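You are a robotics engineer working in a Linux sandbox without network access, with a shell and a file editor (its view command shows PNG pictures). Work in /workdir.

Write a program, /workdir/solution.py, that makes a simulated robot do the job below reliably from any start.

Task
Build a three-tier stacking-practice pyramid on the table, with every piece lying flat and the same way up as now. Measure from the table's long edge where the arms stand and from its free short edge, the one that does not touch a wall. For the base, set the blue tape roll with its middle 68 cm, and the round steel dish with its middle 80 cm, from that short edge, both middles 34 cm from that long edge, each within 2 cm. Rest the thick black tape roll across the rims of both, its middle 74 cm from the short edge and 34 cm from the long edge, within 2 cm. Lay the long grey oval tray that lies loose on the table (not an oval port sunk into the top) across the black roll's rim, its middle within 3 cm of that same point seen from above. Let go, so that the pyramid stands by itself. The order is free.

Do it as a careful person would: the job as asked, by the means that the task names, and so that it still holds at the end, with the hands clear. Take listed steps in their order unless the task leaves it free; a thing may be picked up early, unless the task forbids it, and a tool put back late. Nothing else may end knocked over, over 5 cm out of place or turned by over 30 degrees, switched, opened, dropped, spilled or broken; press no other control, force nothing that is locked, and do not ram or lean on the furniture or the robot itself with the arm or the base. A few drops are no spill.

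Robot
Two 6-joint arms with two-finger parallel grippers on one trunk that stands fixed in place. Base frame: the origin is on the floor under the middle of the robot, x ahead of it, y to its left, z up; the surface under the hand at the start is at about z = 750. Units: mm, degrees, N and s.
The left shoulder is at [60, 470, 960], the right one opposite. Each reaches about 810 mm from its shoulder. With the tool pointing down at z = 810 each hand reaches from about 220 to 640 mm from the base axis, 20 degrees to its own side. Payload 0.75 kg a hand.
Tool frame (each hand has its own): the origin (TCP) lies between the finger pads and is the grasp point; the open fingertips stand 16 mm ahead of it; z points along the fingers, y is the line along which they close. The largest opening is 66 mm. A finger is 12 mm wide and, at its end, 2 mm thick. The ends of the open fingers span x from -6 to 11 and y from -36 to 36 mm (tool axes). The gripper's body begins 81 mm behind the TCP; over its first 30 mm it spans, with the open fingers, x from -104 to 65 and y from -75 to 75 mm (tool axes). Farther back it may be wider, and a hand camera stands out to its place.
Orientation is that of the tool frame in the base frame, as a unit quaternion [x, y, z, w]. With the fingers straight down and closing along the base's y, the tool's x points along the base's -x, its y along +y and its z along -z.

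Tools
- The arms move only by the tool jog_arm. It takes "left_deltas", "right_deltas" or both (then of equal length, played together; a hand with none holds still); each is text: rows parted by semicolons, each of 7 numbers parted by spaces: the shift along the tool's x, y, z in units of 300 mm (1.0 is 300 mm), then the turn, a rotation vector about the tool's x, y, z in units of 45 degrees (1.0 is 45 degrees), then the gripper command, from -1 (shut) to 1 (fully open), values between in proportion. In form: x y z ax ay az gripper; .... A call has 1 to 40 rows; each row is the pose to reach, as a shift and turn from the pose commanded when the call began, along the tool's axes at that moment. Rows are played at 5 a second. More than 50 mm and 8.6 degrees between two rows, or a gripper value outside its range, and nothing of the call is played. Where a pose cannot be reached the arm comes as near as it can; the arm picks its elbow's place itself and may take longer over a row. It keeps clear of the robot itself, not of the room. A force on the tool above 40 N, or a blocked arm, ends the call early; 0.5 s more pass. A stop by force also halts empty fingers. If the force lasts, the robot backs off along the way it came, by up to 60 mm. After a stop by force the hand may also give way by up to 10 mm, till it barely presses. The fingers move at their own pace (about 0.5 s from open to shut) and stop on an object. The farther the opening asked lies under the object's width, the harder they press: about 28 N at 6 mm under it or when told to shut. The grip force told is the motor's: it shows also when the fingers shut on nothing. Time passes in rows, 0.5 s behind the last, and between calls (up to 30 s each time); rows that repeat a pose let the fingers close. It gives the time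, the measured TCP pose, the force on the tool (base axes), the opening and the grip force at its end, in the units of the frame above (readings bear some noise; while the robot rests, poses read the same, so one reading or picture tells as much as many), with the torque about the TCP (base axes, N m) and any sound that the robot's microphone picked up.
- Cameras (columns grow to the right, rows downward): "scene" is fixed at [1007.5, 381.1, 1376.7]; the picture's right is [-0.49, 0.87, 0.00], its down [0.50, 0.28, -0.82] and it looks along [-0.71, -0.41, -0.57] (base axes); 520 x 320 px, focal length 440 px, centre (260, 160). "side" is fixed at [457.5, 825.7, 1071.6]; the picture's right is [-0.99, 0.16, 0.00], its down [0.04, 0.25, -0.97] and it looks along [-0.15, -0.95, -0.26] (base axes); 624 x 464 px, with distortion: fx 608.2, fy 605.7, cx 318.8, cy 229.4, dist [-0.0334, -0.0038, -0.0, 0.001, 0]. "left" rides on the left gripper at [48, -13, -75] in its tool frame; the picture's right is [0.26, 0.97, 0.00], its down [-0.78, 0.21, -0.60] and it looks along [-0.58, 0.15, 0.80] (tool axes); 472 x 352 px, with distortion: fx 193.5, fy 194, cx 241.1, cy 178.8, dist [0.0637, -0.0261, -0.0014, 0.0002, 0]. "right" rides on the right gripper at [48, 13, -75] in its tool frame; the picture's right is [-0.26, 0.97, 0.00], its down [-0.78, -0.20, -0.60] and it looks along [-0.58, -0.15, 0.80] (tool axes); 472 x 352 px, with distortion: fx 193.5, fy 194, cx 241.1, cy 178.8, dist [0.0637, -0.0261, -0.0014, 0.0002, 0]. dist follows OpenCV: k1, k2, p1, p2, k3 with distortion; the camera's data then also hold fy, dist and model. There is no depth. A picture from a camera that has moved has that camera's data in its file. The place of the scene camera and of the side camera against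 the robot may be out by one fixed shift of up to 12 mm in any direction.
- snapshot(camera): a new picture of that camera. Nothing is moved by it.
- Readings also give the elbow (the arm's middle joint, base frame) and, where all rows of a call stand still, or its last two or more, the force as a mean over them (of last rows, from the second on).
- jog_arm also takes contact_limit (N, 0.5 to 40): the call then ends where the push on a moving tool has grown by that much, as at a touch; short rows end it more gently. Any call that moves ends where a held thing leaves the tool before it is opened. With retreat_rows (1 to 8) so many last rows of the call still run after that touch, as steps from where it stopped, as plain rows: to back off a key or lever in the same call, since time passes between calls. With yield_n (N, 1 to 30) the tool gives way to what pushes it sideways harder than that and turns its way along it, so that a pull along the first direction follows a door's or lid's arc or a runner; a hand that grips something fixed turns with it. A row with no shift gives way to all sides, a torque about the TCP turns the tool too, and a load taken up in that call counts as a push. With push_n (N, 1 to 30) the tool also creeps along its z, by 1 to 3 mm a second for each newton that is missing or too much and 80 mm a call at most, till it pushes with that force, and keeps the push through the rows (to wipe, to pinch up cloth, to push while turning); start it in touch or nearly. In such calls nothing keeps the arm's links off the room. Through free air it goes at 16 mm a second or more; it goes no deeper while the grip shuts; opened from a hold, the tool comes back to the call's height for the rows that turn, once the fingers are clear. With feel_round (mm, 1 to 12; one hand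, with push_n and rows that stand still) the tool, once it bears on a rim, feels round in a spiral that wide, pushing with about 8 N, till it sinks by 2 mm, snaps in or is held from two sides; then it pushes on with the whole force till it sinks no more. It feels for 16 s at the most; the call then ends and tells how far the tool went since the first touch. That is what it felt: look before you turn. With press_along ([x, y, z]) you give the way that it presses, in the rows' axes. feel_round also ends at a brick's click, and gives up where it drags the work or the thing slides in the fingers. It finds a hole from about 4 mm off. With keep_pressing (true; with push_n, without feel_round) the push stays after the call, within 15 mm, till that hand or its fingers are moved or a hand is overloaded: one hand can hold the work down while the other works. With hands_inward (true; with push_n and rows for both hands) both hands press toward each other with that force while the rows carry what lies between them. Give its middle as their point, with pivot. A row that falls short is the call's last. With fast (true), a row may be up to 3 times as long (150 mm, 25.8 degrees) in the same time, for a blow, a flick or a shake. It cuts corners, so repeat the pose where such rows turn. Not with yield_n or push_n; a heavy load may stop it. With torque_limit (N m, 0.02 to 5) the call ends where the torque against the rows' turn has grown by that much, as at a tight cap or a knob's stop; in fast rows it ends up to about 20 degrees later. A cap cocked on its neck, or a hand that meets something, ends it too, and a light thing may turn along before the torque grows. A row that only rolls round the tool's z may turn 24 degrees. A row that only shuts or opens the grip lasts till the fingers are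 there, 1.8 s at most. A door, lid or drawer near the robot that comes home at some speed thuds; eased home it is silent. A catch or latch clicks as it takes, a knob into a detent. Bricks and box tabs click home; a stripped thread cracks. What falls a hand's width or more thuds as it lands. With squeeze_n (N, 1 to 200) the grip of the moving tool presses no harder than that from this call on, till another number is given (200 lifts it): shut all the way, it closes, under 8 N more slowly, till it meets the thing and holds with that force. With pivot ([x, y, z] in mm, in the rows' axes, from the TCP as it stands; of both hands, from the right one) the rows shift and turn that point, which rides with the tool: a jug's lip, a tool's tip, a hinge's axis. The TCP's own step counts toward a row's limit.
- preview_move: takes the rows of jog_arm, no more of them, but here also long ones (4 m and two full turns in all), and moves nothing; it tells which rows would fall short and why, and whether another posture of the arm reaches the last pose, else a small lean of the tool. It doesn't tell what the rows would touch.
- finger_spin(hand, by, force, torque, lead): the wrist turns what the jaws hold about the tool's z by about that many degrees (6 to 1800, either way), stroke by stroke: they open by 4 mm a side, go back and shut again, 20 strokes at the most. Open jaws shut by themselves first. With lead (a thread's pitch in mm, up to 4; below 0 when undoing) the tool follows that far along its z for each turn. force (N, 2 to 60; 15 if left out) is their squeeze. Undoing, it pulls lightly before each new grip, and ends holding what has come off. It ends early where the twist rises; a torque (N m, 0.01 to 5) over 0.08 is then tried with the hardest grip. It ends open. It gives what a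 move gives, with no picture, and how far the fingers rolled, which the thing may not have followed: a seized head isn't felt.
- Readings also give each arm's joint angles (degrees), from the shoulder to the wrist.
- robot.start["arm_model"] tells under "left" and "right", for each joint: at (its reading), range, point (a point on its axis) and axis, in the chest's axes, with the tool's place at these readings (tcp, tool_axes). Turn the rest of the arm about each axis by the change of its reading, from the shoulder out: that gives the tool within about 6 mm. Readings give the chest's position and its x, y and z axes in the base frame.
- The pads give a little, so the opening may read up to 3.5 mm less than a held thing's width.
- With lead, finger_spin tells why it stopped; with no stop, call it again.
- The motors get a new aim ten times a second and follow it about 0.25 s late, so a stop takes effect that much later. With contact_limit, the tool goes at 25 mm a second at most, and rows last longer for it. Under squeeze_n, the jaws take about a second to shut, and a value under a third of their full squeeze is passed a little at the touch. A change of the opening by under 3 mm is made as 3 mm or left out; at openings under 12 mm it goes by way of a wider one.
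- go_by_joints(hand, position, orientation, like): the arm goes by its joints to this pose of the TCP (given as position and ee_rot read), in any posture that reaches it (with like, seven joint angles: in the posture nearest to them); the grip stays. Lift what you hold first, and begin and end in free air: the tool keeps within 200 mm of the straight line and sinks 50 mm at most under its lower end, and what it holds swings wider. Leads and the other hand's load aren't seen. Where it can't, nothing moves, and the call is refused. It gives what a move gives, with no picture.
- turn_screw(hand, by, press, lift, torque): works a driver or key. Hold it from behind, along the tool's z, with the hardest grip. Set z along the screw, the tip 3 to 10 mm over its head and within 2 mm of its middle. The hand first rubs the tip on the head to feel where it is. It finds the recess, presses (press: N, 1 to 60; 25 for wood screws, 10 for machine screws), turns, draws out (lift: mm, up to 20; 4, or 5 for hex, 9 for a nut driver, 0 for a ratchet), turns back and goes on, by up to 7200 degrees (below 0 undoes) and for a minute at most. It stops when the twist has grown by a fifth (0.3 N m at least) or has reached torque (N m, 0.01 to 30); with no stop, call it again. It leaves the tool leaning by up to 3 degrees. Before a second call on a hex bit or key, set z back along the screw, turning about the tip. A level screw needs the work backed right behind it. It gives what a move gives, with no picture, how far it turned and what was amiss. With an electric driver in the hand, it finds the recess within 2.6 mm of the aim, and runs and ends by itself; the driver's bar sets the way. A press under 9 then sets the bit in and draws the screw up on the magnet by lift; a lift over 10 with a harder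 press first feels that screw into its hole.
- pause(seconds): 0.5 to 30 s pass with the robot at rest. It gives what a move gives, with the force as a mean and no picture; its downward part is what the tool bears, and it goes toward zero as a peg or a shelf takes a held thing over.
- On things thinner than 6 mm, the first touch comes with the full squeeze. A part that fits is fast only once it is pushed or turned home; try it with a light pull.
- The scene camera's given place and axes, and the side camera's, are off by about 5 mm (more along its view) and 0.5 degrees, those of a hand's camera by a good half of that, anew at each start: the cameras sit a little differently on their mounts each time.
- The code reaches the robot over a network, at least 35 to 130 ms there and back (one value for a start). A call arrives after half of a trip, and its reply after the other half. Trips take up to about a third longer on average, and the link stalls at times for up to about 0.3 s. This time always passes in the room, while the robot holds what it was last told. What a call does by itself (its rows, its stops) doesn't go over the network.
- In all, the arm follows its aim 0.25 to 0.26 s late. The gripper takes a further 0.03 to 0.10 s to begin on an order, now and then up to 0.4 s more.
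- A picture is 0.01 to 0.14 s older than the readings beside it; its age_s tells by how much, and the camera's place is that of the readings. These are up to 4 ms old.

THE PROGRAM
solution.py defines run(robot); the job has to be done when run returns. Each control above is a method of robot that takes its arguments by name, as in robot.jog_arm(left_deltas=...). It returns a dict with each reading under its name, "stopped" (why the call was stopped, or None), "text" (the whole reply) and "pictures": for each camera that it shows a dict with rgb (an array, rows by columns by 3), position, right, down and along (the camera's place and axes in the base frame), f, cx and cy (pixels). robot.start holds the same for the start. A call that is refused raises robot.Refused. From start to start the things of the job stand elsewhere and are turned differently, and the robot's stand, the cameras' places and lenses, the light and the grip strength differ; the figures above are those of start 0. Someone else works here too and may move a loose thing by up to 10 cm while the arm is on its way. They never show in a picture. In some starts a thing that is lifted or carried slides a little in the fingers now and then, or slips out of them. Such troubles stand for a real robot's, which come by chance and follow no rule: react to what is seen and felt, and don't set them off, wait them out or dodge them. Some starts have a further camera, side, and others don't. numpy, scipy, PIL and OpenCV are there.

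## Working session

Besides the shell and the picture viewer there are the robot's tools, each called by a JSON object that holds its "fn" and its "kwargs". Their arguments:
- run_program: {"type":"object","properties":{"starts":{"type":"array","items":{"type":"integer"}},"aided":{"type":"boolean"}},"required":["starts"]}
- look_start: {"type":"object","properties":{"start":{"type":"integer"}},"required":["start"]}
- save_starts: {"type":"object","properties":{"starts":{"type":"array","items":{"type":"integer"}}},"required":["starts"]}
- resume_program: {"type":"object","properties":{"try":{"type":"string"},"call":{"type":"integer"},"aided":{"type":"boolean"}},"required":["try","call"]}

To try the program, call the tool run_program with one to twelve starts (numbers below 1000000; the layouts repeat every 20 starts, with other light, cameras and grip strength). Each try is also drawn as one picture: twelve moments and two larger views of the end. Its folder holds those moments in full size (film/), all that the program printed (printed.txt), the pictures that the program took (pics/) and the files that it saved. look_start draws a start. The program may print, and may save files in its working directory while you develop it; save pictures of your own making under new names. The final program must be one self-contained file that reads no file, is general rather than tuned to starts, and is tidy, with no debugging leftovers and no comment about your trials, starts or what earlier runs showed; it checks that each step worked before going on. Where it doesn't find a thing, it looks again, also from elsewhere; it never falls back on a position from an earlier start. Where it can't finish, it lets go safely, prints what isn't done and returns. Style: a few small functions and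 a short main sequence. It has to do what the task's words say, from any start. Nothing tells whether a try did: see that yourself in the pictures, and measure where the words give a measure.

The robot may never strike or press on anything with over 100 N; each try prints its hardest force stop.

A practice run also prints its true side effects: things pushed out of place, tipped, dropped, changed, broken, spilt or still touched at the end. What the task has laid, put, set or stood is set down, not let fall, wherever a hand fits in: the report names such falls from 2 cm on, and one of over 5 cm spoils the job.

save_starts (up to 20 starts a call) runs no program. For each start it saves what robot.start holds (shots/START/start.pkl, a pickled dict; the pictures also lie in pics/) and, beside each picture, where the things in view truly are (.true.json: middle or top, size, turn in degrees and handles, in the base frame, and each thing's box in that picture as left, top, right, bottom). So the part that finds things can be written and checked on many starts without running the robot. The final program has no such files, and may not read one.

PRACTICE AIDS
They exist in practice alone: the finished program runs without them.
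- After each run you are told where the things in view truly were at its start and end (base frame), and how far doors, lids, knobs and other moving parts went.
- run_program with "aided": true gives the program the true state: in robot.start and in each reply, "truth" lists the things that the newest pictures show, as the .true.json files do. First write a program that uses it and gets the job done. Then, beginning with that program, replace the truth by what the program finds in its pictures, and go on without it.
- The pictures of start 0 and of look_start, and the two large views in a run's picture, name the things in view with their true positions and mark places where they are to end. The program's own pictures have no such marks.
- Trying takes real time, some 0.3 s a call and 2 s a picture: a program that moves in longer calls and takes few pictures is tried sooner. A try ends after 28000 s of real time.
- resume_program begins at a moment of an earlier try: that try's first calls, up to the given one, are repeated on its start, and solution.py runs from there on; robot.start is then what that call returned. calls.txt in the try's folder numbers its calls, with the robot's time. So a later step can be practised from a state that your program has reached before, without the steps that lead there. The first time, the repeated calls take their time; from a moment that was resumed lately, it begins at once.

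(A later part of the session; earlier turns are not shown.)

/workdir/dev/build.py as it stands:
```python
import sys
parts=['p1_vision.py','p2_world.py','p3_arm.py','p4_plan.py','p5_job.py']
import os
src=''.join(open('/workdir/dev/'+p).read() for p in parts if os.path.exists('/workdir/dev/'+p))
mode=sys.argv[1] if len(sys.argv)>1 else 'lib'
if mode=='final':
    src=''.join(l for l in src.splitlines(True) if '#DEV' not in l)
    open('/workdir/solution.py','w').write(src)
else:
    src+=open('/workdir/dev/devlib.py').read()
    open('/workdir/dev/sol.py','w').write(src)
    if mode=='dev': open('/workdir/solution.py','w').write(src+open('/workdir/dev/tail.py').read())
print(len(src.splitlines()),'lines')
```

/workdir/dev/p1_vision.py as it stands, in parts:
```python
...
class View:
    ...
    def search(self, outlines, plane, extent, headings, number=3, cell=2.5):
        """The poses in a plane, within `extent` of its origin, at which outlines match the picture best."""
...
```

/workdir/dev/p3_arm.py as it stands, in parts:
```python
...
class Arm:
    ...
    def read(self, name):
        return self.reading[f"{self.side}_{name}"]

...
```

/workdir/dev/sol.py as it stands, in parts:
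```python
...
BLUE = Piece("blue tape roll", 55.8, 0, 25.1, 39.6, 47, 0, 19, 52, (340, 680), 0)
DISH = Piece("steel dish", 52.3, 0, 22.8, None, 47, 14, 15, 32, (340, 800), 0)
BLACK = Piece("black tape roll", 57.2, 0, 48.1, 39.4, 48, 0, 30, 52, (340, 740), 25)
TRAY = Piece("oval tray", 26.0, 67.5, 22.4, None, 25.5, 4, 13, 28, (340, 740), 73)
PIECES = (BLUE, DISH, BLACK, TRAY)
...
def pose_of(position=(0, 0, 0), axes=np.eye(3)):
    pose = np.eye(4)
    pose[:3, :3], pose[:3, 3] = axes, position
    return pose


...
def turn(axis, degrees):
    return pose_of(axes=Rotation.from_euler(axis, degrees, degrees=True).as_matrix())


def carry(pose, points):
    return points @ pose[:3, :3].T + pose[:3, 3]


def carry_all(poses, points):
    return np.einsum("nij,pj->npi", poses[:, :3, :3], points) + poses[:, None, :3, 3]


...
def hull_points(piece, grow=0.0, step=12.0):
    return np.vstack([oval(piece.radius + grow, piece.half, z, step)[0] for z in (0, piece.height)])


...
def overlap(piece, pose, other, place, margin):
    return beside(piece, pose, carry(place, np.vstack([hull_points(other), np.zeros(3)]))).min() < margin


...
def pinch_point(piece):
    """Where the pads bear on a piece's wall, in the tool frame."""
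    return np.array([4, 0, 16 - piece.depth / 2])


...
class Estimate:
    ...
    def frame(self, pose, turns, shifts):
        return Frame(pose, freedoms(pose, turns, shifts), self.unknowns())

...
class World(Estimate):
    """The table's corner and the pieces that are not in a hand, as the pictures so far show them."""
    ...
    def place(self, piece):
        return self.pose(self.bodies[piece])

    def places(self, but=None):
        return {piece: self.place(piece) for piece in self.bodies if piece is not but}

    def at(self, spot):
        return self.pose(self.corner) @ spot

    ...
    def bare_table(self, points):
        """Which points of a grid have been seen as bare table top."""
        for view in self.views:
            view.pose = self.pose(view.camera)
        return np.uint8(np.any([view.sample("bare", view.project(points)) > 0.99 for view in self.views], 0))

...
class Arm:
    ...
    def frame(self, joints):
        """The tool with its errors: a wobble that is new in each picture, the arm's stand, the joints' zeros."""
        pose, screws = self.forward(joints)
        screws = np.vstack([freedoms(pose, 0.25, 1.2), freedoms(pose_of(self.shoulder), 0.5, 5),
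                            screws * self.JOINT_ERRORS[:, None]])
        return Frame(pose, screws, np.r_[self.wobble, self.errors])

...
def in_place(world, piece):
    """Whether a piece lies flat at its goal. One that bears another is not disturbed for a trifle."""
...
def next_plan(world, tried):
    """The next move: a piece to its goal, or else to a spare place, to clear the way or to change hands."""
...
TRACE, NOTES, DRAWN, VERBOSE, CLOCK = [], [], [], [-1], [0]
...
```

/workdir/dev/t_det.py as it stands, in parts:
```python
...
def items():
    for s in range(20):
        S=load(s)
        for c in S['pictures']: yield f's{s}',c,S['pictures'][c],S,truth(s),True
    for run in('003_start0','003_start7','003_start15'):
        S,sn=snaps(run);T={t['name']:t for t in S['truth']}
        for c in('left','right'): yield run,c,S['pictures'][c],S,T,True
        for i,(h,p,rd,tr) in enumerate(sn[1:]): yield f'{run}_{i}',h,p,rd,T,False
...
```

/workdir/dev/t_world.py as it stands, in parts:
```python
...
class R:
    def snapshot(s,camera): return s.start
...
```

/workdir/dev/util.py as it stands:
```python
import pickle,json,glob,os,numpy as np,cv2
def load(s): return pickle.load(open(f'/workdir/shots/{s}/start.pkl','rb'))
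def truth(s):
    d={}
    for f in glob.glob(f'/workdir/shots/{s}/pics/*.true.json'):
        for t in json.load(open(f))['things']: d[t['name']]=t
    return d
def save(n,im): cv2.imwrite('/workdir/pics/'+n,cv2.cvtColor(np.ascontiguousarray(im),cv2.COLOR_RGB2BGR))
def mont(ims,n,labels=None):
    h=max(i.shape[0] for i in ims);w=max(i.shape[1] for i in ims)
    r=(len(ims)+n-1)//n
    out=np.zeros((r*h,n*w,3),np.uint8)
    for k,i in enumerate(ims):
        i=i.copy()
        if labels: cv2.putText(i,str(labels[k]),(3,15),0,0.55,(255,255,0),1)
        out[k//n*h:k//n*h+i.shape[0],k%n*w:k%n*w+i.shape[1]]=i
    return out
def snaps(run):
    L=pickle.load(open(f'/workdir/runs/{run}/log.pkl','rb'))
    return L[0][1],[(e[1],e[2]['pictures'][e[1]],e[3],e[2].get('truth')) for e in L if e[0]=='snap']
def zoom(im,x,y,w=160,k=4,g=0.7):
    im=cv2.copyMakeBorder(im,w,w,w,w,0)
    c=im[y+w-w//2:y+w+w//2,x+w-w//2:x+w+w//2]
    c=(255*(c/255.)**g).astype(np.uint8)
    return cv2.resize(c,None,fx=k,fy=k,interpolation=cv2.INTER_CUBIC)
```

```bash
cd /workdir && cat > solution.py <<'E'
def run(robot):
    s = robot.start
    print(s["text"][:1500])
    r = robot.snapshot(camera="scene")
    r = robot.snapshot(camera="side")
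E
cat dev/t_plan.py; cat dev/tail.py; cat dev/devlib.py; cat dev/plinth.py
```

```text
from util import *
import sol,sys,time
from sol import *
NAME={BLUE:'masking tape',BLACK:'duct tape',DISH:'steel parts dish',TRAY:'left cable port cover'}
class R: pass
rng=np.random.default_rng(int(sys.argv[1]) if len(sys.argv)>1 else 0)
for s in range(20):
    S=load(s);T=truth(s);r=R();r.start=S;w=World(r)
    x0,y0=T['left table side']['top'][0]-400,T['left table side']['top'][1]+740
    w.corner=w.frame(pose_of([x0,y0,750]),0,0);b=T['screw practice block']['centre']
    w.bare_table=lambda P:np.uint8((P[...,0]>x0+5)&~((abs(P[...,0]-b[0])<46)&(abs(P[...,1]-b[1])<88)))
    for pc in PIECES:
        t=T[NAME[pc]];w.bodies[pc]=w.frame(pose_of([*t['centre'][:2],750])@turn('z',t['yaw'] if pc.half else 0),0,0)
    if len(sys.argv)>1:
        pc=PIECES[rng.integers(4)]
        for k in range(100):
            P=pose_of([*rng.normal(0,60,2),0])@w.place(pc)@turn('z',rng.normal(0,20));h=carry(P,hull_points(pc))
            if h[:,0].min()>max(175,x0) and not any(overlap(pc,P,o,Q,3) for o,Q in w.places(pc).items()) and w.bare_table(h).all():break
        w.bodies[pc]=w.frame(P,0,0)
    sol.NOTES.clear()
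    t0=time.time()
    for k in range(10):
        if all(in_place(w,p) for p in PIECES):break
        try:p=next_plan(w,[])
        except Mishap as e: print('FAIL',e);break
        w.bodies[p.piece]=w.frame(w.at(p.spot),0,0)
    print(s,'steps',k,'time %.1f'%(time.time()-t0),' | '.join(n[9:14]+' '+' '.join(n.split(' at ')[0].split()[-5:]).replace('cost ','c').replace('tilt ','t') for n in sol.NOTES))

for a in w.arms:
    for o in (0,40,220):
        for P in pose_of([0,o*np.sign(a.shoulder[1]),0])@SITE_POSTS[a.side]: print(a.side,o,a.solve(P),a.stretch(P[None]))
for sh in ((0, 0, 0), (-50, -40, 0), (60, 50, 0)):
    for P in CORNER_POSTS: print(w.arms[0].solve(pose_of(sh)@P),w.arms[0].stretch((pose_of(sh)@P)[None]))
print(w.arms[0].limits)


class Logged:
    def __init__(self, robot):
        self.robot, self.start, self.Refused, self.log = robot, robot.start, robot.Refused, []
        self.remember(robot.start)

    def remember(self, reply):
        for t in reply.get('truth') or ():
            TRUE[t['name']] = t

    def __getattr__(self, name):
        def call(**kw):
            reply = getattr(self.robot, name)(**kw)
            self.log.append((name, kw, reply))
            CLOCK[0] = len(self.log)
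            self.remember(reply)
            return reply
        return call


_run = run


def run(robot):
    import pickle, time, traceback
    robot, t = Logged(robot), time.process_time()
    try:
        _run(robot)
    except Exception:
        traceback.print_exc()
        NOTES.append(traceback.format_exc())
    print('calls', len(robot.log), 'cpu %.0f' % (time.process_time() - t))
    pickle.dump((robot.start, robot.log), open('log.pkl', 'wb'))
    pickle.dump((LOADS, EVENTS), open('loads.pkl', 'wb'))
    open('notes.txt', 'w').write('\n'.join(NOTES) + '\n')
    ims = [cv2.resize(im, (472, 352)) if im.shape[1] != 472 else im for im in DRAWN]
    ims += [0 * ims[0]] * (-len(ims) % 16)
    for k in range(0, len(ims), 16):
        cv2.imwrite('m%d.jpg' % (k // 16), np.vstack([np.hstack(ims[k + 4 * r:k + 4 * r + 4]) for r in range(4)])[..., ::-1])


LOADS, EVENTS, OPT = [], [], {}
TRACE, NOTES, DRAWN, VERBOSE, CLOCK = [], [], [], [-1], [0]
np.set_printoptions(suppress=True, precision=1, linewidth=200)


def note(*args, level=0):
    text = '[%d] ' % CLOCK[0] + ' '.join(str(a) for a in args)
    NOTES.append(text)
    if level <= VERBOSE[0]:
        print(text)


def draw(world, view, found, extra=()):
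    view.pose = world.pose(view.camera)
    im = (255 * (view.rgb / 255.) ** .7).astype(np.uint8)
    m = view.layers['clear'] < .5
    im[m] = im[m] // 4 * 3 + np.array([0, 30, 0], np.uint8)
    items = [(p, P, (255, 0, 0) if p in found else (0, 255, 255)) for p, P in world.places().items()] + list(extra)
    for p, P, col in items:
        for u in view.project(carry(P, np.vstack([o.points for o in piece_outlines(p)]))):
            u = np.int32(np.round(u))
            if 0 <= u[0] < im.shape[1] and 0 <= u[1] < im.shape[0]:
                im[u[1], u[0]] = col
    cv2.putText(im, str(CLOCK[0]), (3, im.shape[0] - 5), 0, .6, (255, 255, 0), 1)
    DRAWN.append(im)


TRUE = {}
TRUE_NAME = {BLUE: 'masking tape', BLACK: 'duct tape', DISH: 'steel parts dish', TRAY: 'left cable port cover'}


def offset(world, p, P):
    if TRUE_NAME[p] in TRUE and 'left table side' in TRUE:
        top = TRUE['left table side']['top']
        c = carry(np.linalg.inv(world.pose(world.corner)) @ P, np.array([0, 0, p.height / 2]))
        return 'd%s' % np.round(c - (np.array(TRUE[TRUE_NAME[p]]['centre']) - [top[0] - 400, top[1] + 740, 750])).astype(int)
    return ''


def compare(world):
    out = []
    for p, P in world.places().items():
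        e = (np.linalg.inv(world.goal(p)) @ P)[:3, 3]
        s = '%s %s t%.0f' % (p.name[:5], np.round(e).astype(int), tilt(P))
        out.append(s + ' ' + offset(world, p, P))
    note('state', ' | '.join(out))
import pickle,glob,numpy as np,sys
from sol import *
pts=np.vstack([box_points([[-104,-75,-81],[65,75,-81]],(18,16,1))])
for f in sorted(glob.glob('/workdir/runs/0*/log.pkl')):
    try: s,l=pickle.load(open(f,'rb'))
    except Exception as e: continue
    best=None
    for i,e in enumerate(l):
        n,kw,r=e[:3]
        if n!='jog_arm': continue
        for side in ('left','right'):
            if side+'_deltas' not in kw: continue
            P=pose_of(r[side+'_position'],Rotation.from_quat(r[side+'_ee_rot']).as_matrix())
            q=carry(P,pts)
            d=np.maximum(np.maximum(PLINTH[0]-q,q-PLINTH[1]),0)
            k=np.argmin(np.linalg.norm(d,axis=1)); dist=np.linalg.norm(d[k])
            if 'out of reach' in r['text']:
                t=[x for x in r['text'].split('\n') if 'out of reach' in x][0]
                print('   ',f.split('/')[-2],i+1,side,'dist %.0f'%dist,q[k],t[60:200])
            if best is None or dist<best[0]: best=(dist,i+1,side,q[k],pts[k],180-tilt(P),P[:3,3])
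    if best and best[0]<25: print(f.split('/')[-2],'%.0f'%best[0],*best[1:5],'%.0f'%best[5],best[6])
```

{"fn": "resume_program", "kwargs": {"try": "016_start5126", "call": 107}}

```text
start 5126: the program ran to its end; ended at 166 s after 2 calls; force stops 0; side effects: none; picture: runs/022_start5126/film.png
truly, at the start (base frame, mm): masking tape middle [370.0, 268.0, 762.0], turned -90.0 degrees; left table side top [550.0, 10.0, 750.0], turned -90.0 degrees; steel parts dish middle [532.0, -66.0, 762.0], turned 76.0 degrees; duct tape middle [276.0, 108.0, 774.0], turned 5.0 degrees; left cable port cover middle [218.0, -70.0, 761.0], turned -90.0 degrees
truly, at the end (base frame, mm): masking tape middle [492.0, 71.0, 762.0], turned -93.0 degrees; left table side top [550.0, 10.0, 750.0], turned -90.0 degrees; steel parts dish middle [495.0, -47.0, 762.0], turned 73.0 degrees; duct tape middle [496.0, 11.0, 799.0], turned 5.0 degrees; left cable port cover middle [218.0, -70.0, 761.0], turned -90.0 degrees
truly, parts that move: slotted screw turns from 0 (shut) to 1080 (open) degrees: 1080 at the start, 1080 to 1080 on the way, 1080 at the end; big cross-head screw turns from 0 (shut) to 1080 (open) degrees: 1080 at the start, 1080 to 1080 on the way, 1080 at the end; test box switch turns from -9 (shut) to 9 (open) degrees: -9 at the start, -9 to -9 on the way, -9 at the end
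time: 165.6
left_position: [243.2, -59.5, 767.2]
left_ee_rot: [0.722, 0.688, -0.07, 0.039]
left_wrist_force: [3.9, -8.5, 1.5]
left_wrist_torque: [0.42, 0.15, -0.02]
left_opening: 28.0
left_gripper_force: 0.0
left_joint angles: [68.9, 50.6, 0.0, 67.3, 7.0, 55.1, -27.6]
left_elbow: [157.0, 218.8, 1104.8]
right_position: [332.4, -386.9, 1079.1]
right_ee_rot: [-0.614, 0.779, 0.085, 0.095]
right_wrist_force: [2.0, 0.6, -0.1]
right_wrist_torque: [-0.03, -0.01, -0.01]
right_opening: 66.1
right_gripper_force: 0.1
right_joint angles: [7.2, -17.6, 0.0, 106.0, 14.0, 87.4, -69.4]
right_elbow: [26.2, -474.0, 1263.9]
left joints allow a turn about the tool's z of: [140.0, -200.0]
chest position: [-0.0, 0.1, 960.0]
chest axes: [[1.0, 0.0, 0.0], [0.0, 1.0, 0.0], [0.0, 0.0, 1.0]]
```

```bash
cd /workdir && python dev/build.py dev && cat dev/p5_job.py && sed -n 1,200p dev/p4_plan.py | grep -n "DEV"; grep -n DEV dev/p3_arm.py dev/p2_world.py; ls dev
```

```text
1106 lines


# ---------------------------------------------------------------- the job

def post(x, y, z, yaw, lean=0):
    """A pose to look from: the hand points down and leans toward the side that its camera faces."""
    return pose_of((x, y, z)) @ turn("z", yaw) @ turn("y", 180 - lean)


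REST = {"left": post(340, 390, 1070, -80, 10), "right": post(340, -390, 1070, 80, 10)}
SITE_POSTS = {side: [post(320, 160 * sign, 1040, 0, -10), post(380, 120 * sign, 1020, -90 * sign),
                     post(400, 160 * sign, 1020, -10 * sign, 10)] for side, sign in (("left", 1), ("right", -1))}
CORNER_POSTS = [post(350, 400, 1080, 0, -10), post(330, 560, 1050, 70, 10),
                post(310, 640, 1050, 130, 15), post(280, 660, 950, 130, 22)]


def look_from(arm, pose, within=40):
    arm.go(pose, within)
    return arm.world.study(arm.view())


def look_round(arm, outward=0):
    """Look at the table from a hand's posts, ending at rest. Gives the pieces seen."""
    shift = pose_of([0, outward * np.sign(arm.shoulder[1]), 0])
    return set().union(*(look_from(arm, pose) for pose in (*shift @ SITE_POSTS[arm.side], REST[arm.side])))


def survey(world):
    """Find the pieces and the table's corner, from enough sides to learn the errors of both arms."""
    left, right = world.arms
    world.study(world.scene_view())
    look_round(right)
    look_round(left)
    for shift in ((0, 0, 0), (-50, -40, 0), (60, 50, 0)):
        for pose in CORNER_POSTS:
            look_from(left, pose_of(shift) @ pose)
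        if world.find_corner():
            left.go(REST["left"], 40)
            return
    raise Mishap("the table's corner was not found")


def find_pieces(world, seen):
    """Look until each piece has been seen: near its last place, then anywhere. One may be hidden under another."""
    covered = {piece: world.bodies[piece] for piece in world.bodies if world.lying_on(piece)}
    for outward in (0, 40, 220):
        for arm in (None, *world.arms):
            seen = seen | (look_round(arm, outward) if arm else world.study(world.scene_view()))
            if len(seen) == len(PIECES):
                return
        note('missing', [piece.name for piece in set(PIECES) - seen])  #DEV
        world.bodies = {piece: world.bodies[piece] for piece in seen}
    world.bodies = {**covered, **world.bodies}
    for piece in set(PIECES) - seen:
        if piece not in covered or not world.lying_on(piece):
            raise Mishap(f"the {piece.name} is not to be seen")


def grasp(world, plan):
    """Close in on a piece's wall, looking again on the way, and pinch it."""
    piece, arm, grip, _ = plan
    planned = world.place(piece)

    def moved(limit):
        return (np.linalg.norm(difference(planned, world.place(piece)), axis=1) > (limit, 10)).any()

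    for stand_off, within in ((overhead, 15), (lambda tool: backed(tool, piece.depth + 28), 8)):
        if piece not in look_from(arm, stand_off(world.place(piece) @ grip), within) or moved(15):
            raise Mishap(f"the {piece.name} is not where it was")
    planned = world.place(piece)
    arm.set_opening(piece.opening)
    short = arm.go(planned @ grip, 2.5)
    world.study(arm.view())
    note('at grasp', *difference(world.place(piece) @ grip, arm.pose()))  #DEV
    if short > 7 or moved(10):
        raise Mishap(f"the fingers did not get round the {piece.name}")
    arm.set_opening(0)
    note('shut', arm.read('opening'), *difference(world.place(piece) @ grip, arm.pose()), arm.read('wrist_force'))  #DEV
    if not arm.holds():
        raise Mishap(f"the fingers shut beside the {piece.name}")


def look_at_load(world, arm, piece, hold):
    """The pose of a held piece in the tool's frame. It may have turned and slid about the pinch since `hold`."""
    if not arm.holds():
        raise Mishap(f"the {piece.name} has slipped out")
    view, tool = arm.view(), arm.pose()
    screws = freedoms(tool @ pose_of(pinch_point(piece)), (6, 5, 2), (1.5, 1, 3.5))

    def merit(fit):
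        change = np.linalg.norm(difference(tool @ hold, fit.pose))
        return fit.share + np.log1p(len(fit.marks.points)) / 10 - change / 150

    best = max((view.fit_piece(piece, tool @ hold, screws, (droop, swing, 0, 0, 0, slide))
                for droop, swing, slide in product((0, -1, 1, -2, 2), (0, -1.4, 1.4), (0, 1.7))), key=merit)
    pose, marks, share = best  #DEV
    note('load', '%.2f' % share, len(marks.points), *difference(tool @ hold, pose), 'tilt %.1f' % tilt(pose), arm.read('opening'), offset(world, piece, pose))  #DEV
    if best.share > 0.55 and len(best.marks.points) > 14:
        hold = np.linalg.inv(tool) @ best.pose
    EVENTS.append((CLOCK[0], 'load', piece.name, arm.side, hold))  #DEV
    world.study(view.hiding([carry(tool @ hold, hull_points(piece, 4))]), but=piece)
    DRAWN.pop(); draw(world, view, (), [(piece, arm.pose() @ np.linalg.inv(tool) @ pose, (255, 255, 0))])  #DEV
    return hold


def carry_over(relief, arm, piece, hold, target):
    """Bring the load above its target in short legs, and keep it as low as the things on the way allow."""
    start = arm.pose() @ hold
    way = between(start, raised(target, start[2, 3] - target[2, 3]), 10, 5) @ np.linalg.inv(hold)
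    points = np.vstack([carry(hold, hull_points(piece, 12)), hand_points(20)])
    rises = np.maximum.accumulate(np.maximum(30 - relief.clearance(way, points), 0))
    risen = 0
    for leg in np.array_split(np.arange(len(way)), len(way) // 10 + 1):
        rise = rises[leg[-1]]
        if rise > risen + 5:
            arm.go(raised(arm.pose(), rise - risen), 8)
        arm.go(raised(way[leg[-1]], rise), 8)
        risen = rise
        note('carried at %.0f' % (start[2, 3] + rise - TABLE_Z))  #DEV


def check_site(world, arm, piece, hold, target):
    """Make sure that nothing at the target has been moved while the load was on its way."""
    nearby = {other: place for other, place in world.places().items() if overlap(piece, target, other, place, 0)}
    EVENTS.append((CLOCK[0] + 1, 'site', piece.name, arm.side, hold))  #DEV
    world.study(world.scene_view().hiding([carry(arm.pose() @ hold, hull_points(piece, 4))]), but=piece)
    for other, place in world.places().items():
        if other in nearby and np.linalg.norm(difference(nearby[other], place)[0]) > 12:
            raise Mishap(f"the {other.name} has moved")
        if other not in nearby and overlap(piece, target, other, place, -3):
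            raise Mishap(f"the {other.name} is in the way")


def deliver(world, relief, plan, hold):
    """Carry the load to its spot and lower it until it stands."""
    piece, arm, _, spot = plan
    hold = look_at_load(world, arm, piece, hold)
    carry_over(relief, arm, piece, hold, world.at(spot))
    check_site(world, arm, piece, hold, world.at(spot))
    hold = look_at_load(world, arm, piece, hold)
    arm.go(raised(world.at(spot), -2.5) @ np.linalg.inv(hold), 2.5)
    EVENTS.append((CLOCK[0], 'put', piece.name, arm.side, spot))  #DEV
    world.put(piece, world.at(spot))


def transfer(world, plan):
    """Take a piece and set it down: at its spot or, failing that, where it was or right below the hand."""
    piece, arm, _, _ = plan
    grasp(world, plan)
    origin = world.place(piece)
    hold = np.linalg.inv(arm.pose()) @ origin
    EVENTS.append((CLOCK[0], 'take', piece.name, arm.side, hold))  #DEV
    del world.bodies[piece]
    arm.go(raised(arm.pose(), 42), 8)
    for spot in (plan.spot, world.as_spot(origin)):
        try:
            deliver(world, Relief(world, piece, origin), plan._replace(spot=spot), hold)
            return
        except Mishap as mishap:
            if not arm.holds():
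                raise
            print(f"Putting the {piece.name} back: {mishap}.")
    gap = Relief(world, piece, origin).clearance(arm.pose()[None], carry(hold, hull_points(piece)))[0]
    arm.go(raised(arm.pose(), -max(gap, 0)), 4)


def withdraw(plan):
    """Let go, draw the fingers out, look at the result and go to rest. Gives the pieces seen."""
    piece, arm, _, _ = plan
    arm.set_opening(max(arm.opening, piece.opening))
    seen = set()
    for _ in range(3):
        with suppress(Mishap):
            arm.go(backed(arm.pose(), piece.depth + 30), 12)
            break
    arm.opening = WIDE_OPEN
    with suppress(Mishap):
        seen = look_from(arm, overhead(arm.pose()))
    arm.go(REST[arm.side], 40)
    return seen


def build(world):
    """Move piece after piece until the pictures show all of them in place."""
    tried, seen = [], set()
    for _ in range(18):
        find_pieces(world, seen)
        compare(world)  #DEV
        if all(in_place(world, piece) for piece in PIECES):
            return
        plan = None
        try:
            plan = next_plan(world, tried)
            tried.append(plan)
            transfer(world, plan)
        except Mishap as mishap:
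            print(f"Looking again: {mishap}.")
        seen = withdraw(plan) if plan else set().union(*map(look_round, world.arms))
    raise Mishap("too many attempts have failed")


def run(robot):
    world = World(robot)
    try:
        survey(world)
        build(world)
        print("The pyramid stands.")
    except (Mishap, robot.Refused) as mishap:
        undone = [piece.name for piece in PIECES if not in_place(world, piece)]
        print(f"Stopped: {mishap}. Not in place: {', '.join(undone)}.")
87:            note('plan', piece.name, arm.side, 'cost %.0f' % _, 'tilt %.0f' % (180 - tilt(grip)), 'at', grip[:2, 3], 'turn %.0f' % (heading(np.linalg.inv(place) @ target)), 'r', arm.stretch(np.array([place, target]) @ grip), 'to', target[:3, 3])  #DEV
dev/p3_arm.py:89:        if self.reading["stopped"]: note('STOPPED', self.reading["stopped"], self.read("wrist_force"))  #DEV
dev/p3_arm.py:115:            note('  go', self.side, goal[:3, 3], 'err', self.pose()[:3, 3] - goal[:3, 3], '%.1f' % spin, 'F', self.read("wrist_force"), 'r%.0f' % self.stretch(goal[None])[0], 'lead', self.lead, level=1)  #DEV
dev/p2_world.py:45:        TRACE.append(news @ weight @ news)  #DEV
dev/p2_world.py:121:                if 'cands' in OPT: OPT['cands'].append((piece.name, flat, share, score, view.resembles(piece, pose), self.could_rest(piece, guess, flat), pose[:3, 3], tilt(pose)))  #DEV
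dev/p2_world.py:132:                    note('new body', piece.name, self.pose(body)[:3, 3], 'tilt %.1f' % tilt(self.pose(body)), 'flat' if flat else 'ASKEW', 'score %.2f least %.2f sur %.0f' % (_, least_share, TRACE[-1]))  #DEV
dev/p2_world.py:156:        draw(self, view, found)  #DEV
dev/p2_world.py:172:            note('corner guess', guess[:2, 3])  #DEV
build.py
cal.py
cal_003_start0.pkl
cal_003_start15.pkl
cal_003_start7.pkl
cmdchk.py
d1.py
d2.py
d3.py
d4.py
d5.py
dbg.py
det.pkl
devlib.py
ds.pkl
ds.py
ds2.py
ds3.py
ds_stat.py
edges.py
errs.py
fa.py
false.pkl
feats.pkl
feats.py
final_v1.py
final_v2.py
fing.py
fing2.py
geo.py
kin.py
lag.py
lag2.py
leads.py
leads2.py
m1.py
p1_vision.py
p2_world.py
p3_arm.py
p4_old.txt
p4_plan.py
p5_job.py
p5_old.txt
passive.py
pick.py
plinth.py
probe_base.py
pv.py
raw.py
replay.py
slips.py
sol.py
surv.py
t_det.py
t_det2.py
t_false.py
t_load.py
t_plan.py
t_port.py
t_scene.py
t_world.py
tail.py
util.py
```

{"fn": "run_program", "kwargs": {"starts": [5126], "aided": true}}

```text
start 5126: the program ran to its end; ended at 308 s after 187 calls; force stops 0; side effects: none; picture: runs/023_start5126/film.png
truly, at the start (base frame, mm): masking tape middle [370.0, 268.0, 762.0], turned -90.0 degrees; left table side top [550.0, 10.0, 750.0], turned -90.0 degrees; steel parts dish middle [532.0, -66.0, 762.0], turned 76.0 degrees; duct tape middle [276.0, 108.0, 774.0], turned 5.0 degrees; left cable port cover middle [218.0, -70.0, 761.0], turned -90.0 degrees
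truly, at the end (base frame, mm): masking tape middle [494.0, 72.0, 762.0], turned -58.0 degrees; left table side top [550.0, 10.0, 750.0], turned -90.0 degrees; steel parts dish middle [491.0, -48.0, 762.0], turned 77.0 degrees; duct tape middle [491.0, 13.0, 799.0], turned 3.0 degrees; left cable port cover middle [493.0, 14.0, 834.0], turned -14.0 degrees; slotted screw middle [520.0, 378.0, 787.0], turned to 1080.0 degrees (shut 0.0, open 1080.0); big cross-head screw middle [520.0, 478.0, 788.0], turned to 1080.0 degrees (shut 0.0, open 1080.0); screw practice block middle [520.0, 428.0, 767.0], turned -90.0 degrees; steel stud plate middle [350.0, 600.0, 762.0], turned -90.0 degrees; battery tester slider middle [525.0, 653.0, 778.0], slid to -0.0 (shut 0.0, open 16.0); battery tester middle [550.0, 620.0, 765.0], turned -90.0 degrees
truly, parts that move: slotted screw turns from 0 (shut) to 1080 (open) degrees: 1080 at the start, 1080 to 1080 on the way, 1080 at the end; big cross-head screw turns from 0 (shut) to 1080 (open) degrees: 1080 at the start, 1080 to 1080 on the way, 1080 at the end; battery tester slider slides from 0 (shut) to 16 (open) mm: -0 at the start, -0 to -0 on the way, -0 at the end; test box switch turns from -9 (shut) to 9 (open) degrees: -9 at the start, -9 to -9 on the way, -9 at the end; small cross-head screw turns from 0 (shut) to 1080 (open) degrees: 1080 at the start, 1080 to 1080 on the way, 1080 at the end; left tray link turns from 0 (shut) to 120 (open) degrees: 120 at the start, 120 to 120 on the way, 120 at the end
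Looking again: the blue tape roll is not where it was.
The pyramid stands.
calls 187 cpu 15
```

```bash
cd /workdir && cut -c1-220 runs/023_start5126/notes.txt | grep -v "  go" ; echo; grep -h "plan oval" runs/0*/notes.txt | sed 's/.*plan oval tray //' | awk '{print}' | cut -c1-70 | sort | uniq -c | sort -k1nr | head -80
```

```text
[1] new body oval tray [222.4 -67.  749.9] tilt 0.1 flat score 1.00 least 0.65 sur 4
[1] new body black tape roll [281.4 111.3 750. ] tilt 0.3 flat score 0.85 least 0.65 sur 6
[1] new body steel dish [539.8 -61.  750.1] tilt 0.3 flat score 1.00 least 0.65 sur 3
[1] new body blue tape roll [377.7 272.9 750. ] tilt 0.1 flat score 0.99 least 0.65 sur 3
[25] corner guess [150. 749.]
[28] state oval  [-270  -79  -73] t0 d[2 1 1] | black [-216   95  -26] t0 d[-2 -3 -1] | steel [ 40 -18   0] t1 d[-2 -2  0] | blue  [-122  195    0] t0 d[-2 -3  1]
[28] plan blue tape roll left cost 12 tilt 0 at [-28.2  37.8] turn 0 r [327.4 541.3] to [490.2  70.4 750. ]
[32] new body blue tape roll [338.6 312.6 750.1] tilt 0.1 flat score 0.83 least 0.72 sur 2
[36] new body blue tape roll [328.1 329.2 750.2] tilt 0.0 flat score 1.00 least 0.80 sur 3
[38] state oval  [-271  -79  -73] t0 d[1 1 1] | black [-217   96  -26] t0 d[-3 -2 -1] | steel [ 39 -18   0] t1 d[-3 -1  0] | blue  [-162  261    0] t0 d[-2 -2  1]
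[38] plan blue tape roll left cost 12 tilt 0 at [-7.4 46.6] turn 30 r [279.5 541.9] to [490.3  69.5 750. ]
[45] at grasp [-0.4  0.2 -1. ] [ 0.1 -0.2 -0.1]
[46] shut 16.8 [-0.2  0.5 -0.5] [ 0.2 -0.  -0.1] [3.5, -0.5, 6.3]
[48] load 0.98 51 [-0.2  0.4  1.2] [-0.4  0.  -0.1] tilt 0.8 16.8 d[-2 -3  1]
[49] carried at 46
[50] carried at 46
[51] carried at 46
[52] carried at 46
[54] load 0.98 51 [-1.1  0.1 -0.7] [-0.7  0.8 -0.5] tilt 1.0 16.8 d[-2 -3  1]
[62] state oval  [-271  -79  -73] t0 d[1 1 1] | black [-217   96  -26] t0 d[-3 -2 -1] | steel [ 39 -18   1] t1 d[-3 -1  0] | blue  [ 1 -1  0] t0 d[-3 -3  0]
[62] plan steel dish right cost 8 tilt 14 at [-42.6 -24.6] turn 0 r [523.9 504.6] to [490.4 -50.8 750. ]
[70] at grasp [-0.  -1.3 -1.8] [-0.3  0.1  0.3]
[71] shut 3.6 [-0.1 -1.8 -1.6] [-0.3  0.1  0.4] [-17.2, -14.1, 5.3]
[73] load 1.00 69 [-2.4 -2.3 -8.4] [-5.3  7.6 -0.4] tilt 10.3 2.2 d[ 0 -1 -2]
[75] carried at 57
[77] load 1.00 70 [ 0.9  0.2 -2.1] [-0.6 -0.4 -0.2] tilt 1.4 2.2 d[ 0 -1 -4]
[86] state oval  [-272  -79  -73] t1 d[0 1 0] | black [-217   96  -26] t1 d[-3 -2 -1] | blue  [ 1 -2  0] t0 d[-3 -4  0] | steel [-1  0  1] t0 d[-2 -2  0]
[86] plan black tape roll left cost 37 tilt 0 at [-40.   26.8] turn 0 r [380.  584.8] to [490.7   9.6 775. ]
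[93] at grasp [ 1.1 -0.3 -0.8] [ 0.6 -0.3 -0.1]
[94] shut 17.4 [ 1.8 -0.5 -0.1] [ 0.5 -0.3 -0.7] [1.7, -4.8, 6.5]
[96] load 0.97 67 [-0.9 -1.6 -1.1] [-0.5 -0.4 -1.2] tilt 1.2 17.4 d[-2 -5 -1]
[97] carried at 41
[99] carried at 55
[100] carried at 55
[102] load 0.93 70 [-1.1  1.1 -3.3] [ 1.3  0.9 -0.2] tilt 1.5 17.4 d[-2 -5 -1]
[109] state oval  [-273  -81  -73] t0 d[-1 -1  0] | blue  [ 2 -2  0] t0 d[-2 -4  1] | steel [-2 -2  0] t1 d[-3 -4  0] | black [-1 -1 -1] t1 d[-3 -4 -1]
[109] plan oval tray left cost 59 tilt 11 at [-7.2 26.2] turn 75 r [536.8 579.1] to [491.4  12.  823. ]
[118] at grasp [ 1.5 -0.1  1.5] [-0.1  0.4 -0. ]
[119] shut 2.8 [ 1.5 -0.1  1.5] [-0.1  0.4 -0.2] [0.7, 1.2, 4.7]
[121] load 1.00 41 [-1.   1.3 -6.7] [ 5.6  2.5 -1.6] tilt 6.0 1.7 d[-3  0 -4]
[123] carried at 82
[124] carried at 82
[126] carried at 102
[127] carried at 103
[129] load 0.98 40 [0.8 0.8 1.2] [-0.  -1.4  1.3] tilt 1.6 1.7 d[-3 -4 -2]
[153] missing ['black tape roll']
[170] missing ['black tape roll']
[187] missing ['black tape roll']
[187] state blue  [ 0 -2  0] t1 d[-4 -4  1] | steel [-3 -1  1] t1 d[-4 -3  0] | black [-3 -1 -1] t1 d[-4 -4 -1] | oval  [-1  1  0] t1 d[-4 -3  0]

      1 left cost 112 tilt 40 at [-34.5  26.2] turn 45 r [567.4 491.7] to [594
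      1 left cost 115 tilt 40 at [-34.5  26.2] turn 45 r [573.6 496.5] to [594
      1 left cost 37 tilt 20 at [-12.  -26.2] turn 0 r [528.5 469.6] to [438.3
      1 left cost 38 tilt 30 at [ 0.2 26.2] turn 60 r [440.1 525.5] to [490.4 
      1 left cost 39 tilt 20 at [ -2.  -26.2] turn -30 r [485.5 552.8] to [491
      1 left cost 40 tilt 30 at [ -0.2 -26.2] turn -30 r [499.5 530.9] to [548
      1 left cost 40 tilt 30 at [ -0.2 -26.2] turn 60 r [525.3 521. ] to [535.
      1 left cost 41 tilt 11 at [  0.8 -26.2] turn 0 r [579.3 506.5] to [437.5
      1 left cost 43 tilt 20 at [ 10.  -26.2] turn -15 r [511.5 548.1] to [ 30
      1 left cost 44 tilt 30 at [ 0.2 26.2] turn 0 r [549.3 492.8] to [436.8 1
      1 left cost 45 tilt 11 at [ 3.8 26.2] turn 90 r [498.5 578.1] to [485.6 
      1 left cost 46 tilt 11 at [ 3.8 26.2] turn 90 r [496.3 579. ] to [489.9 
      1 left cost 47 tilt 11 at [ 3.8 26.2] turn 90 r [497.9 581. ] to [489.7 
      1 left cost 49 tilt 30 at [ 0.2 26.2] turn 60 r [548.4 525.9] to [537.1 
      1 left cost 54 tilt 30 at [ 0.2 26.2] turn -0 r [552.4 497.8] to [441.2 
      1 left cost 54 tilt 30 at [ 21.8 -26.2] turn 45 r [507.1 510.3] to [535.
      1 left cost 55 tilt 11 at [-18.2  26.2] turn 75 r [478.2 565.6] to [489.
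      1 left cost 55 tilt 11 at [-7.2 26.2] turn 75 r [535.2 574.1] to [485.4 
      1 left cost 56 tilt 11 at [-7.2 26.2] turn 75 r [533. 578.] to [489.9  1
      1 left cost 59 tilt 11 at [-7.2 26.2] turn 75 r [536.8 579.1] to [491.4 
      1 left cost 59 tilt 30 at [ 0.2 26.2] turn 60 r [549.4 527.5] to [534.6 
      1 left cost 66 tilt 30 at [ 0.2 26.2] turn 60 r [486. 537.] to [500.9   
      1 left cost 66 tilt 30 at [ 0.2 26.2] turn 60 r [557.4 538.6] to [545.9 
      1 left cost 74 tilt 30 at [ 0.2 26.2] turn 60 r [549.6 526.9] to [534.7 
      1 left cost 75 tilt 30 at [ -0.2 -26.2] turn -15 r [583.  547.9] to [597
      1 right cost 34 tilt 4 at [ -5.5 -26.2] turn 45 r [262.2 577.4] to [439.
      1 right cost 44 tilt 30 at [ -0.2 -26.2] turn -15 r [280.5 547.3] to [49
      1 right cost 44 tilt 30 at [ -0.2 -26.2] turn -15 r [323.3 546.1] to [48
      1 right cost 44 tilt 30 at [ 0.2 26.2] turn -15 r [280.7 547.4] to [496.
      1 right cost 44 tilt 30 at [ 2.8 26.2] turn -0 r [548.2 427.6] to [300. 
      1 right cost 44 tilt 30 at [ 2.8 26.2] turn -60 r [241.1 543. ] to [493.
      1 right cost 45 tilt 30 at [ 2.8 26.2] turn -60 r [288.7 545.4] to [492.
      1 right cost 46 tilt 30 at [ 2.8 26.2] turn -59 r [243.8 546.3] to [491.
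      1 right cost 48 tilt 30 at [ 2.8 26.2] turn -45 r [291.2 552.8] to [436.
      1 right cost 49 tilt 30 at [ 2.8 26.2] turn -60 r [251.8 553.1] to [551.
      1 right cost 50 tilt 30 at [ 2.8 26.2] turn -60 r [291.  535.5] to [486.
      1 right cost 51 tilt 20 at [ -2.  -26.2] turn -15 r [333.  571.1] to [48
      1 right cost 51 tilt 20 at [ 1.  26.2] turn -60 r [300.4 568.9] to [433.
      1 right cost 51 tilt 30 at [ 2.8 26.2] turn -60 r [237.9 535.7] to [493.
      1 right cost 52 tilt 30 at [ -0.2 -26.2] turn -15 r [197.4 543. ] to [48
      1 right cost 52 tilt 30 at [ 2.8 26.2] turn -45 r [282.4 541.9] to [437.
      1 right cost 52 tilt 30 at [ 2.8 26.2] turn -60 r [237.8 539.3] to [483.
      1 right cost 52 tilt 30 at [ 2.8 26.2] turn -60 r [287.8 540. ] to [486.
      1 right cost 52 tilt 30 at [ 2.8 26.2] turn -60 r [293.9 540.9] to [491.
      1 right cost 53 tilt 30 at [ 2.8 26.2] turn -45 r [282.5 544.5] to [431.
      1 right cost 53 tilt 30 at [ 2.8 26.2] turn -60 r [233.3 542.7] to [540.
      1 right cost 53 tilt 30 at [ 2.8 26.2] turn -60 r [288.8 541.6] to [491.
      1 right cost 54 tilt 30 at [ 2.8 26.2] turn -45 r [286.6 547.6] to [430.
      1 right cost 54 tilt 30 at [ 2.8 26.2] turn -60 r [241.4 543.9] to [494.
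      1 right cost 54 tilt 30 at [ 2.8 26.2] turn -60 r [242.4 543.9] to [494.
      1 right cost 55 tilt 30 at [ 2.8 26.2] turn -45 r [289.1 550.1] to [431.
      1 right cost 55 tilt 30 at [ 2.8 26.2] turn -60 r [240.  547.4] to [543.
      1 right cost 56 tilt 30 at [ 2.8 26.2] turn -60 r [239.1 549.3] to [543.
      1 right cost 61 tilt 30 at [ 2.8 26.2] turn -60 r [301.2 575.5] to [489.
      1 right cost 65 tilt 30 at [ 2.8 26.2] turn -60 r [293.5 535.6] to [484.
      1 right cost 67 tilt 20 at [ 31.  -26.2] turn 0 r [555.4 338.3] to [ 300
      1 right cost 72 tilt 30 at [ -0.2 -26.2] turn -15 r [244.1 581.7] to [49
      1 right cost 73 tilt 30 at [ 2.8 26.2] turn -60 r [303.6 579.2] to [491.
      1 right cost 74 tilt 30 at [ -0.2 -26.2] turn -15 r [247.2 583.3] to [49
      1 right cost 74 tilt 30 at [ 2.8 26.2] turn -60 r [306.4 579.9] to [496.
      1 right cost 74 tilt 30 at [ 2.8 26.2] turn -60 r [307.5 580.6] to [497.
      1 right cost 77 tilt 40 at [ 4.5 26.2] turn -45 r [261.1 558.8] to [438.
      1 right cost 78 tilt 40 at [ 4.5 26.2] turn -45 r [261.  559.8] to [440.
      1 right cost 9 tilt 4 at [-2.5 26.2] turn -75 r [351.5 522. ] to [340.  
      1 right cost 9 tilt 4 at [-2.5 26.2] turn -90 r [399.9 518.5] to [440. -
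      1 right cost 92 tilt 40 at [ -4.5 -26.2] turn -45 r [257.3 582.4] to [53
      1 right cost 95 tilt 40 at [ 4.5 26.2] turn -45 r [260.6 586.8] to [541.
```

```bash
cd /workdir && for f in runs/0*/notes.txt; do python - "$f" <<'E'
import sys,re
L=open(sys.argv[1]).read().splitlines()
cur=None;out=[]
for l in L:
    if ' plan ' in l:
        cur=l if 'oval' in l else None
        if cur: out.append(re.sub(r'.*tray ','',l).split(' turn')[0])
    elif cur and ' load ' in l:
        out.append('   T'+re.search(r'tilt (\S+)',l).group(1))
if out: print(sys.argv[1].split('/')[1],' '.join(out))
E
done
```

```text
004_start0 right cost 44 tilt 30 at [ 2.8 26.2]    T8.3    T5.6
005_start1 right cost 48 tilt 30 at [ 2.8 26.2] left cost 41 tilt 11 at [  0.8 -26.2]    T6.3    T2.7 left cost 43 tilt 20 at [ 10.  -26.2] right cost 67 tilt 20 at [ 31.  -26.2]    T5.7    T0.6 left cost 37 tilt 20 at [-12.  -26.2]    T6.1    T2.4
005_start2 left cost 49 tilt 30 at [ 0.2 26.2]    T6.0    T2.5
005_start3 left cost 38 tilt 30 at [ 0.2 26.2]    T5.5    T2.7
005_start4 right cost 46 tilt 30 at [ 2.8 26.2]    T5.7    T8.6 right cost 44 tilt 30 at [ 2.8 26.2]    T8.7    T6.1 left cost 39 tilt 20 at [ -2.  -26.2]    T7.0    T1.7
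005_start5 right cost 61 tilt 30 at [ 2.8 26.2]    T6.8    T1.3
005_start6 left cost 56 tilt 11 at [-7.2 26.2]    T5.9    T1.7
006_start10 left cost 40 tilt 30 at [ -0.2 -26.2]    T3.5    T6.7    T7.4    T6.4 left cost 54 tilt 30 at [ 21.8 -26.2]    T6.3    T0.8
006_start11 right cost 49 tilt 30 at [ 2.8 26.2]    T6.5    T3.9
006_start12 right cost 45 tilt 30 at [ 2.8 26.2]    T3.5    T9.1
006_start13 right cost 44 tilt 30 at [ -0.2 -26.2]    T6.3    T2.9    T5.7    T5.8 right cost 44 tilt 30 at [ 0.2 26.2]    T5.1    T3.4
006_start14 left cost 44 tilt 30 at [ 0.2 26.2]    T6.7    T1.6
006_start7 right cost 9 tilt 4 at [-2.5 26.2]    T7.0    T3.5 left cost 75 tilt 30 at [ -0.2 -26.2]    T1.2    T1.8
006_start8 right cost 44 tilt 30 at [ -0.2 -26.2]    T4.6    T1.2
006_start9 right cost 9 tilt 4 at [-2.5 26.2]    T6.2    T2.4 left cost 40 tilt 30 at [ -0.2 -26.2]    T2.8    T5.1
009_start15 right cost 34 tilt 4 at [ -5.5 -26.2]    T6.3    T0.3
009_start16 right cost 50 tilt 30 at [ 2.8 26.2]    T7.1    T1.4
009_start17 right cost 53 tilt 30 at [ 2.8 26.2]    T6.9    T1.8
009_start18 right cost 78 tilt 40 at [ 4.5 26.2]    T4.5    T5.3
009_start19 right cost 52 tilt 30 at [ -0.2 -26.2]    T7.3    T1.1
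009_start27 left cost 115 tilt 40 at [-34.5  26.2]    T4.2    T2.7
009_start29 right cost 95 tilt 40 at [ 4.5 26.2]    T6.2    T1.7
010_start40 right cost 51 tilt 30 at [ 2.8 26.2]    T4.8    T2.6
010_start41 right cost 55 tilt 30 at [ 2.8 26.2]    T2.9    T9.7
010_start42 left cost 66 tilt 30 at [ 0.2 26.2]    T3.0    T1.2
010_start43 left cost 45 tilt 11 at [ 3.8 26.2]    T6.0    T0.2
010_start44 right cost 52 tilt 30 at [ 2.8 26.2]    T5.4    T2.2
010_start45 right cost 72 tilt 30 at [ -0.2 -26.2] right cost 73 tilt 30 at [ 2.8 26.2]    T4.1    T1.5
010_start46 left cost 55 tilt 11 at [-7.2 26.2]    T7.3    T2.1
010_start48 right cost 51 tilt 20 at [ -2.  -26.2]    T6.5    T2.6
013_start200 right cost 54 tilt 30 at [ 2.8 26.2]    T3.9    T1.4
013_start201 right cost 51 tilt 20 at [ 1.  26.2]    T4.6    T13.5
013_start3117 right cost 56 tilt 30 at [ 2.8 26.2]    T5.5    T2.5
014_start12 right cost 52 tilt 30 at [ 2.8 26.2]    T6.4    T0.7
014_start16 right cost 52 tilt 30 at [ 2.8 26.2]    T7.0    T1.2
014_start18 right cost 77 tilt 40 at [ 4.5 26.2]    T3.0    T8.6
014_start2 left cost 59 tilt 30 at [ 0.2 26.2]    T6.5    T2.8
014_start200 right cost 54 tilt 30 at [ 2.8 26.2]    T4.6    T6.5
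014_start201 right cost 52 tilt 30 at [ 2.8 26.2]    T2.5    T7.6
014_start203 left cost 47 tilt 11 at [ 3.8 26.2] left cost 55 tilt 11 at [-18.2  26.2]    T4.3    T1.0
014_start205 right cost 74 tilt 30 at [ -0.2 -26.2] right cost 74 tilt 30 at [ 2.8 26.2]    T3.3    T11.3
014_start3117 right cost 55 tilt 30 at [ 2.8 26.2]    T3.7    T4.1
014_start41 right cost 53 tilt 30 at [ 2.8 26.2]    T1.0    T5.9
015_start114 left cost 54 tilt 30 at [ 0.2 26.2]    T0.6    T0.9
015_start12 right cost 53 tilt 30 at [ 2.8 26.2]    T6.0    T1.2
015_start2 left cost 74 tilt 30 at [ 0.2 26.2]    T3.0    T2.5
015_start203 left cost 46 tilt 11 at [ 3.8 26.2]    T7.0    T0.8
015_start205 right cost 74 tilt 30 at [ 2.8 26.2]    T5.2    T1.1
015_start306 left cost 66 tilt 30 at [ 0.2 26.2]    T5.4    T2.1
015_start309 right cost 92 tilt 40 at [ -4.5 -26.2]    T2.6    T7.6
015_start316 right cost 65 tilt 30 at [ 2.8 26.2]    T4.8    T1.6
015_start327 left cost 112 tilt 40 at [-34.5  26.2]    T6.8    T13.4
015_start41 right cost 54 tilt 30 at [ 2.8 26.2]    T2.0    T7.9
023_start5126 left cost 59 tilt 11 at [-7.2 26.2]    T6.0    T1.6
```

```bash
cd /workdir/dev && cp -r /workdir/dev /tmp/dev_v2_backup 2>/dev/null; cat > t_plan2.py <<'E'
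from util import *
import sol,sys,time,collections
from sol import *
from multiprocessing import Pool
NAME={BLUE:'masking tape',BLACK:'duct tape',DISH:'steel parts dish',TRAY:'left cable port cover'}
class R: pass
LIM=float(sys.argv[1]);N=int(sys.argv[2])
g0=sol.grips
def g(piece):
    P,c=g0(piece)
    if piece.half:
        k=abs(carry_all(P,pinch_point(piece)[None])[:,0,0])<LIM
        P,c=P[k],c[k]
    return P,c
sol.grips=g
def one(a):
    s,seed=a
    rng=np.random.default_rng([s,seed])
    S=load(s);T=truth(s);r=R();r.start=S;w=World(r)
    x0,y0=T['left table side']['top'][0]-400,T['left table side']['top'][1]+740
    w.corner=w.frame(pose_of([x0,y0,750]),0,0);b=T['screw practice block']['centre']
    w.bare_table=lambda P:np.uint8((P[...,0]>x0+5)&~((abs(P[...,0]-b[0])<46)&(abs(P[...,1]-b[1])<88)))
    for pc in PIECES:
        t=T[NAME[pc]];w.bodies[pc]=w.frame(pose_of([*t['centre'][:2],750])@turn('z',t['yaw'] if pc.half else 0),0,0)
    if seed:
        for arm in w.arms: w.amounts[arm.errors]=rng.normal(0,.8,12)
        pc=TRAY
        for k in range(100):
            P=pose_of([*rng.normal(0,55,2),0])@w.place(pc)@turn('z',rng.normal(0,25));h=carry(P,hull_points(pc))
            if h[:,0].min()>max(175,x0) and not any(overlap(pc,P,o,Q,3) for o,Q in w.places(pc).items()) and w.bare_table(h).all():break
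        w.bodies[pc]=w.frame(P,0,0)
    sol.NOTES.clear();offs=[]
    for k in range(10):
        if all(in_place(w,p) for p in PIECES):break
        try:p=next_plan(w,[])
        except Mishap as e: return s,seed,'FAIL '+str(e),offs
        if p.piece is TRAY: offs.append(round(abs(carry(p.grip,pinch_point(TRAY))[0])))
        w.bodies[p.piece]=w.frame(w.at(p.spot),0,0)
    return s,seed,k,offs
with Pool(4) as p: res=p.map(one,[(s,k) for s in range(20) for k in range(N)])
print(LIM,collections.Counter(r[2] for r in res),collections.Counter(o for r in res for o in r[3]))
print([r for r in res if not isinstance(r[2],int) or r[2]>6])
E
nproc; export OMP_NUM_THREADS=1 OPENBLAS_NUM_THREADS=1; time python t_plan2.py 40 6; time python t_plan2.py 15 6
```

```text
2
40.0 Counter({4: 114, 5: 3, 6: 3}) Counter({2: 115, 24: 4, 9: 2, 34: 1, 32: 1})
[]
15.0 Counter({4: 112, 5: 4, 6: 4}) Counter({2: 123, 9: 3})
[]
real	0m44.855s
user	1m25.866s
sys	0m1.700s

real	0m44.305s
user	1m25.375s
sys	0m1.557s
```

```bash
cd /workdir && cat dev/replay.py; ls runs/023_start5126; grep -l missing runs/0*/notes.txt | xargs grep -c missing; grep -h missing runs/0*/notes.txt | sed 's/.*missing//' | sort | uniq -c
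```

```text
"""Replay a logged run offline as long as the calls match in kind."""
import sys,pickle,os
sys.path.insert(0,'/workdir/dev')
import sol
start,log=pickle.load(open(f'/workdir/runs/{sys.argv[1]}/log.pkl','rb'))
class End(BaseException): pass
class R:
    class Refused(Exception): pass
    def __init__(s): s.start=start; s.i=0; s.rem(start)
    def rem(s,r):
        for t in r.get('truth') or (): sol.TRUE[t['name']]=t
    def __getattr__(s,name):
        def call(**kw):
            # skip or repeat moves so that pictures stay aligned
            if name=='snapshot':
                while s.i<len(log) and log[s.i][0]!='snapshot': s.i+=1
                if s.i>=len(log) or log[s.i][1]!=kw: raise End
            elif s.i>=len(log): raise End
            elif log[s.i][0]=='snapshot': return [l for l in log[:s.i] if l[0]!='snapshot'][-1][2]
            r=log[s.i][2]; s.i+=1; sol.CLOCK[0]=s.i; s.rem(r); return r
        return call
sol.VERBOSE[0]=int(sys.argv[2]) if len(sys.argv)>2 else 0
try: sol.run(R())
except End: print('end of log')
calls.txt
film
film.png
loads.pkl
log.pkl
m0.jpg
m1.jpg
m2.jpg
m3.jpg
m4.jpg
notes.txt
pics
printed.txt
solution.py
runs/006_start10/notes.txt:1
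runs/006_start8/notes.txt:1
runs/006_start9/notes.txt:1
runs/023_start5126/notes.txt:3
      4  ['black tape roll']
      2  ['steel dish']
```

View /workdir/runs/023_start5126/m2.jpg

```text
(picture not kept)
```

View /workdir/runs/023_start5126/m3.jpg

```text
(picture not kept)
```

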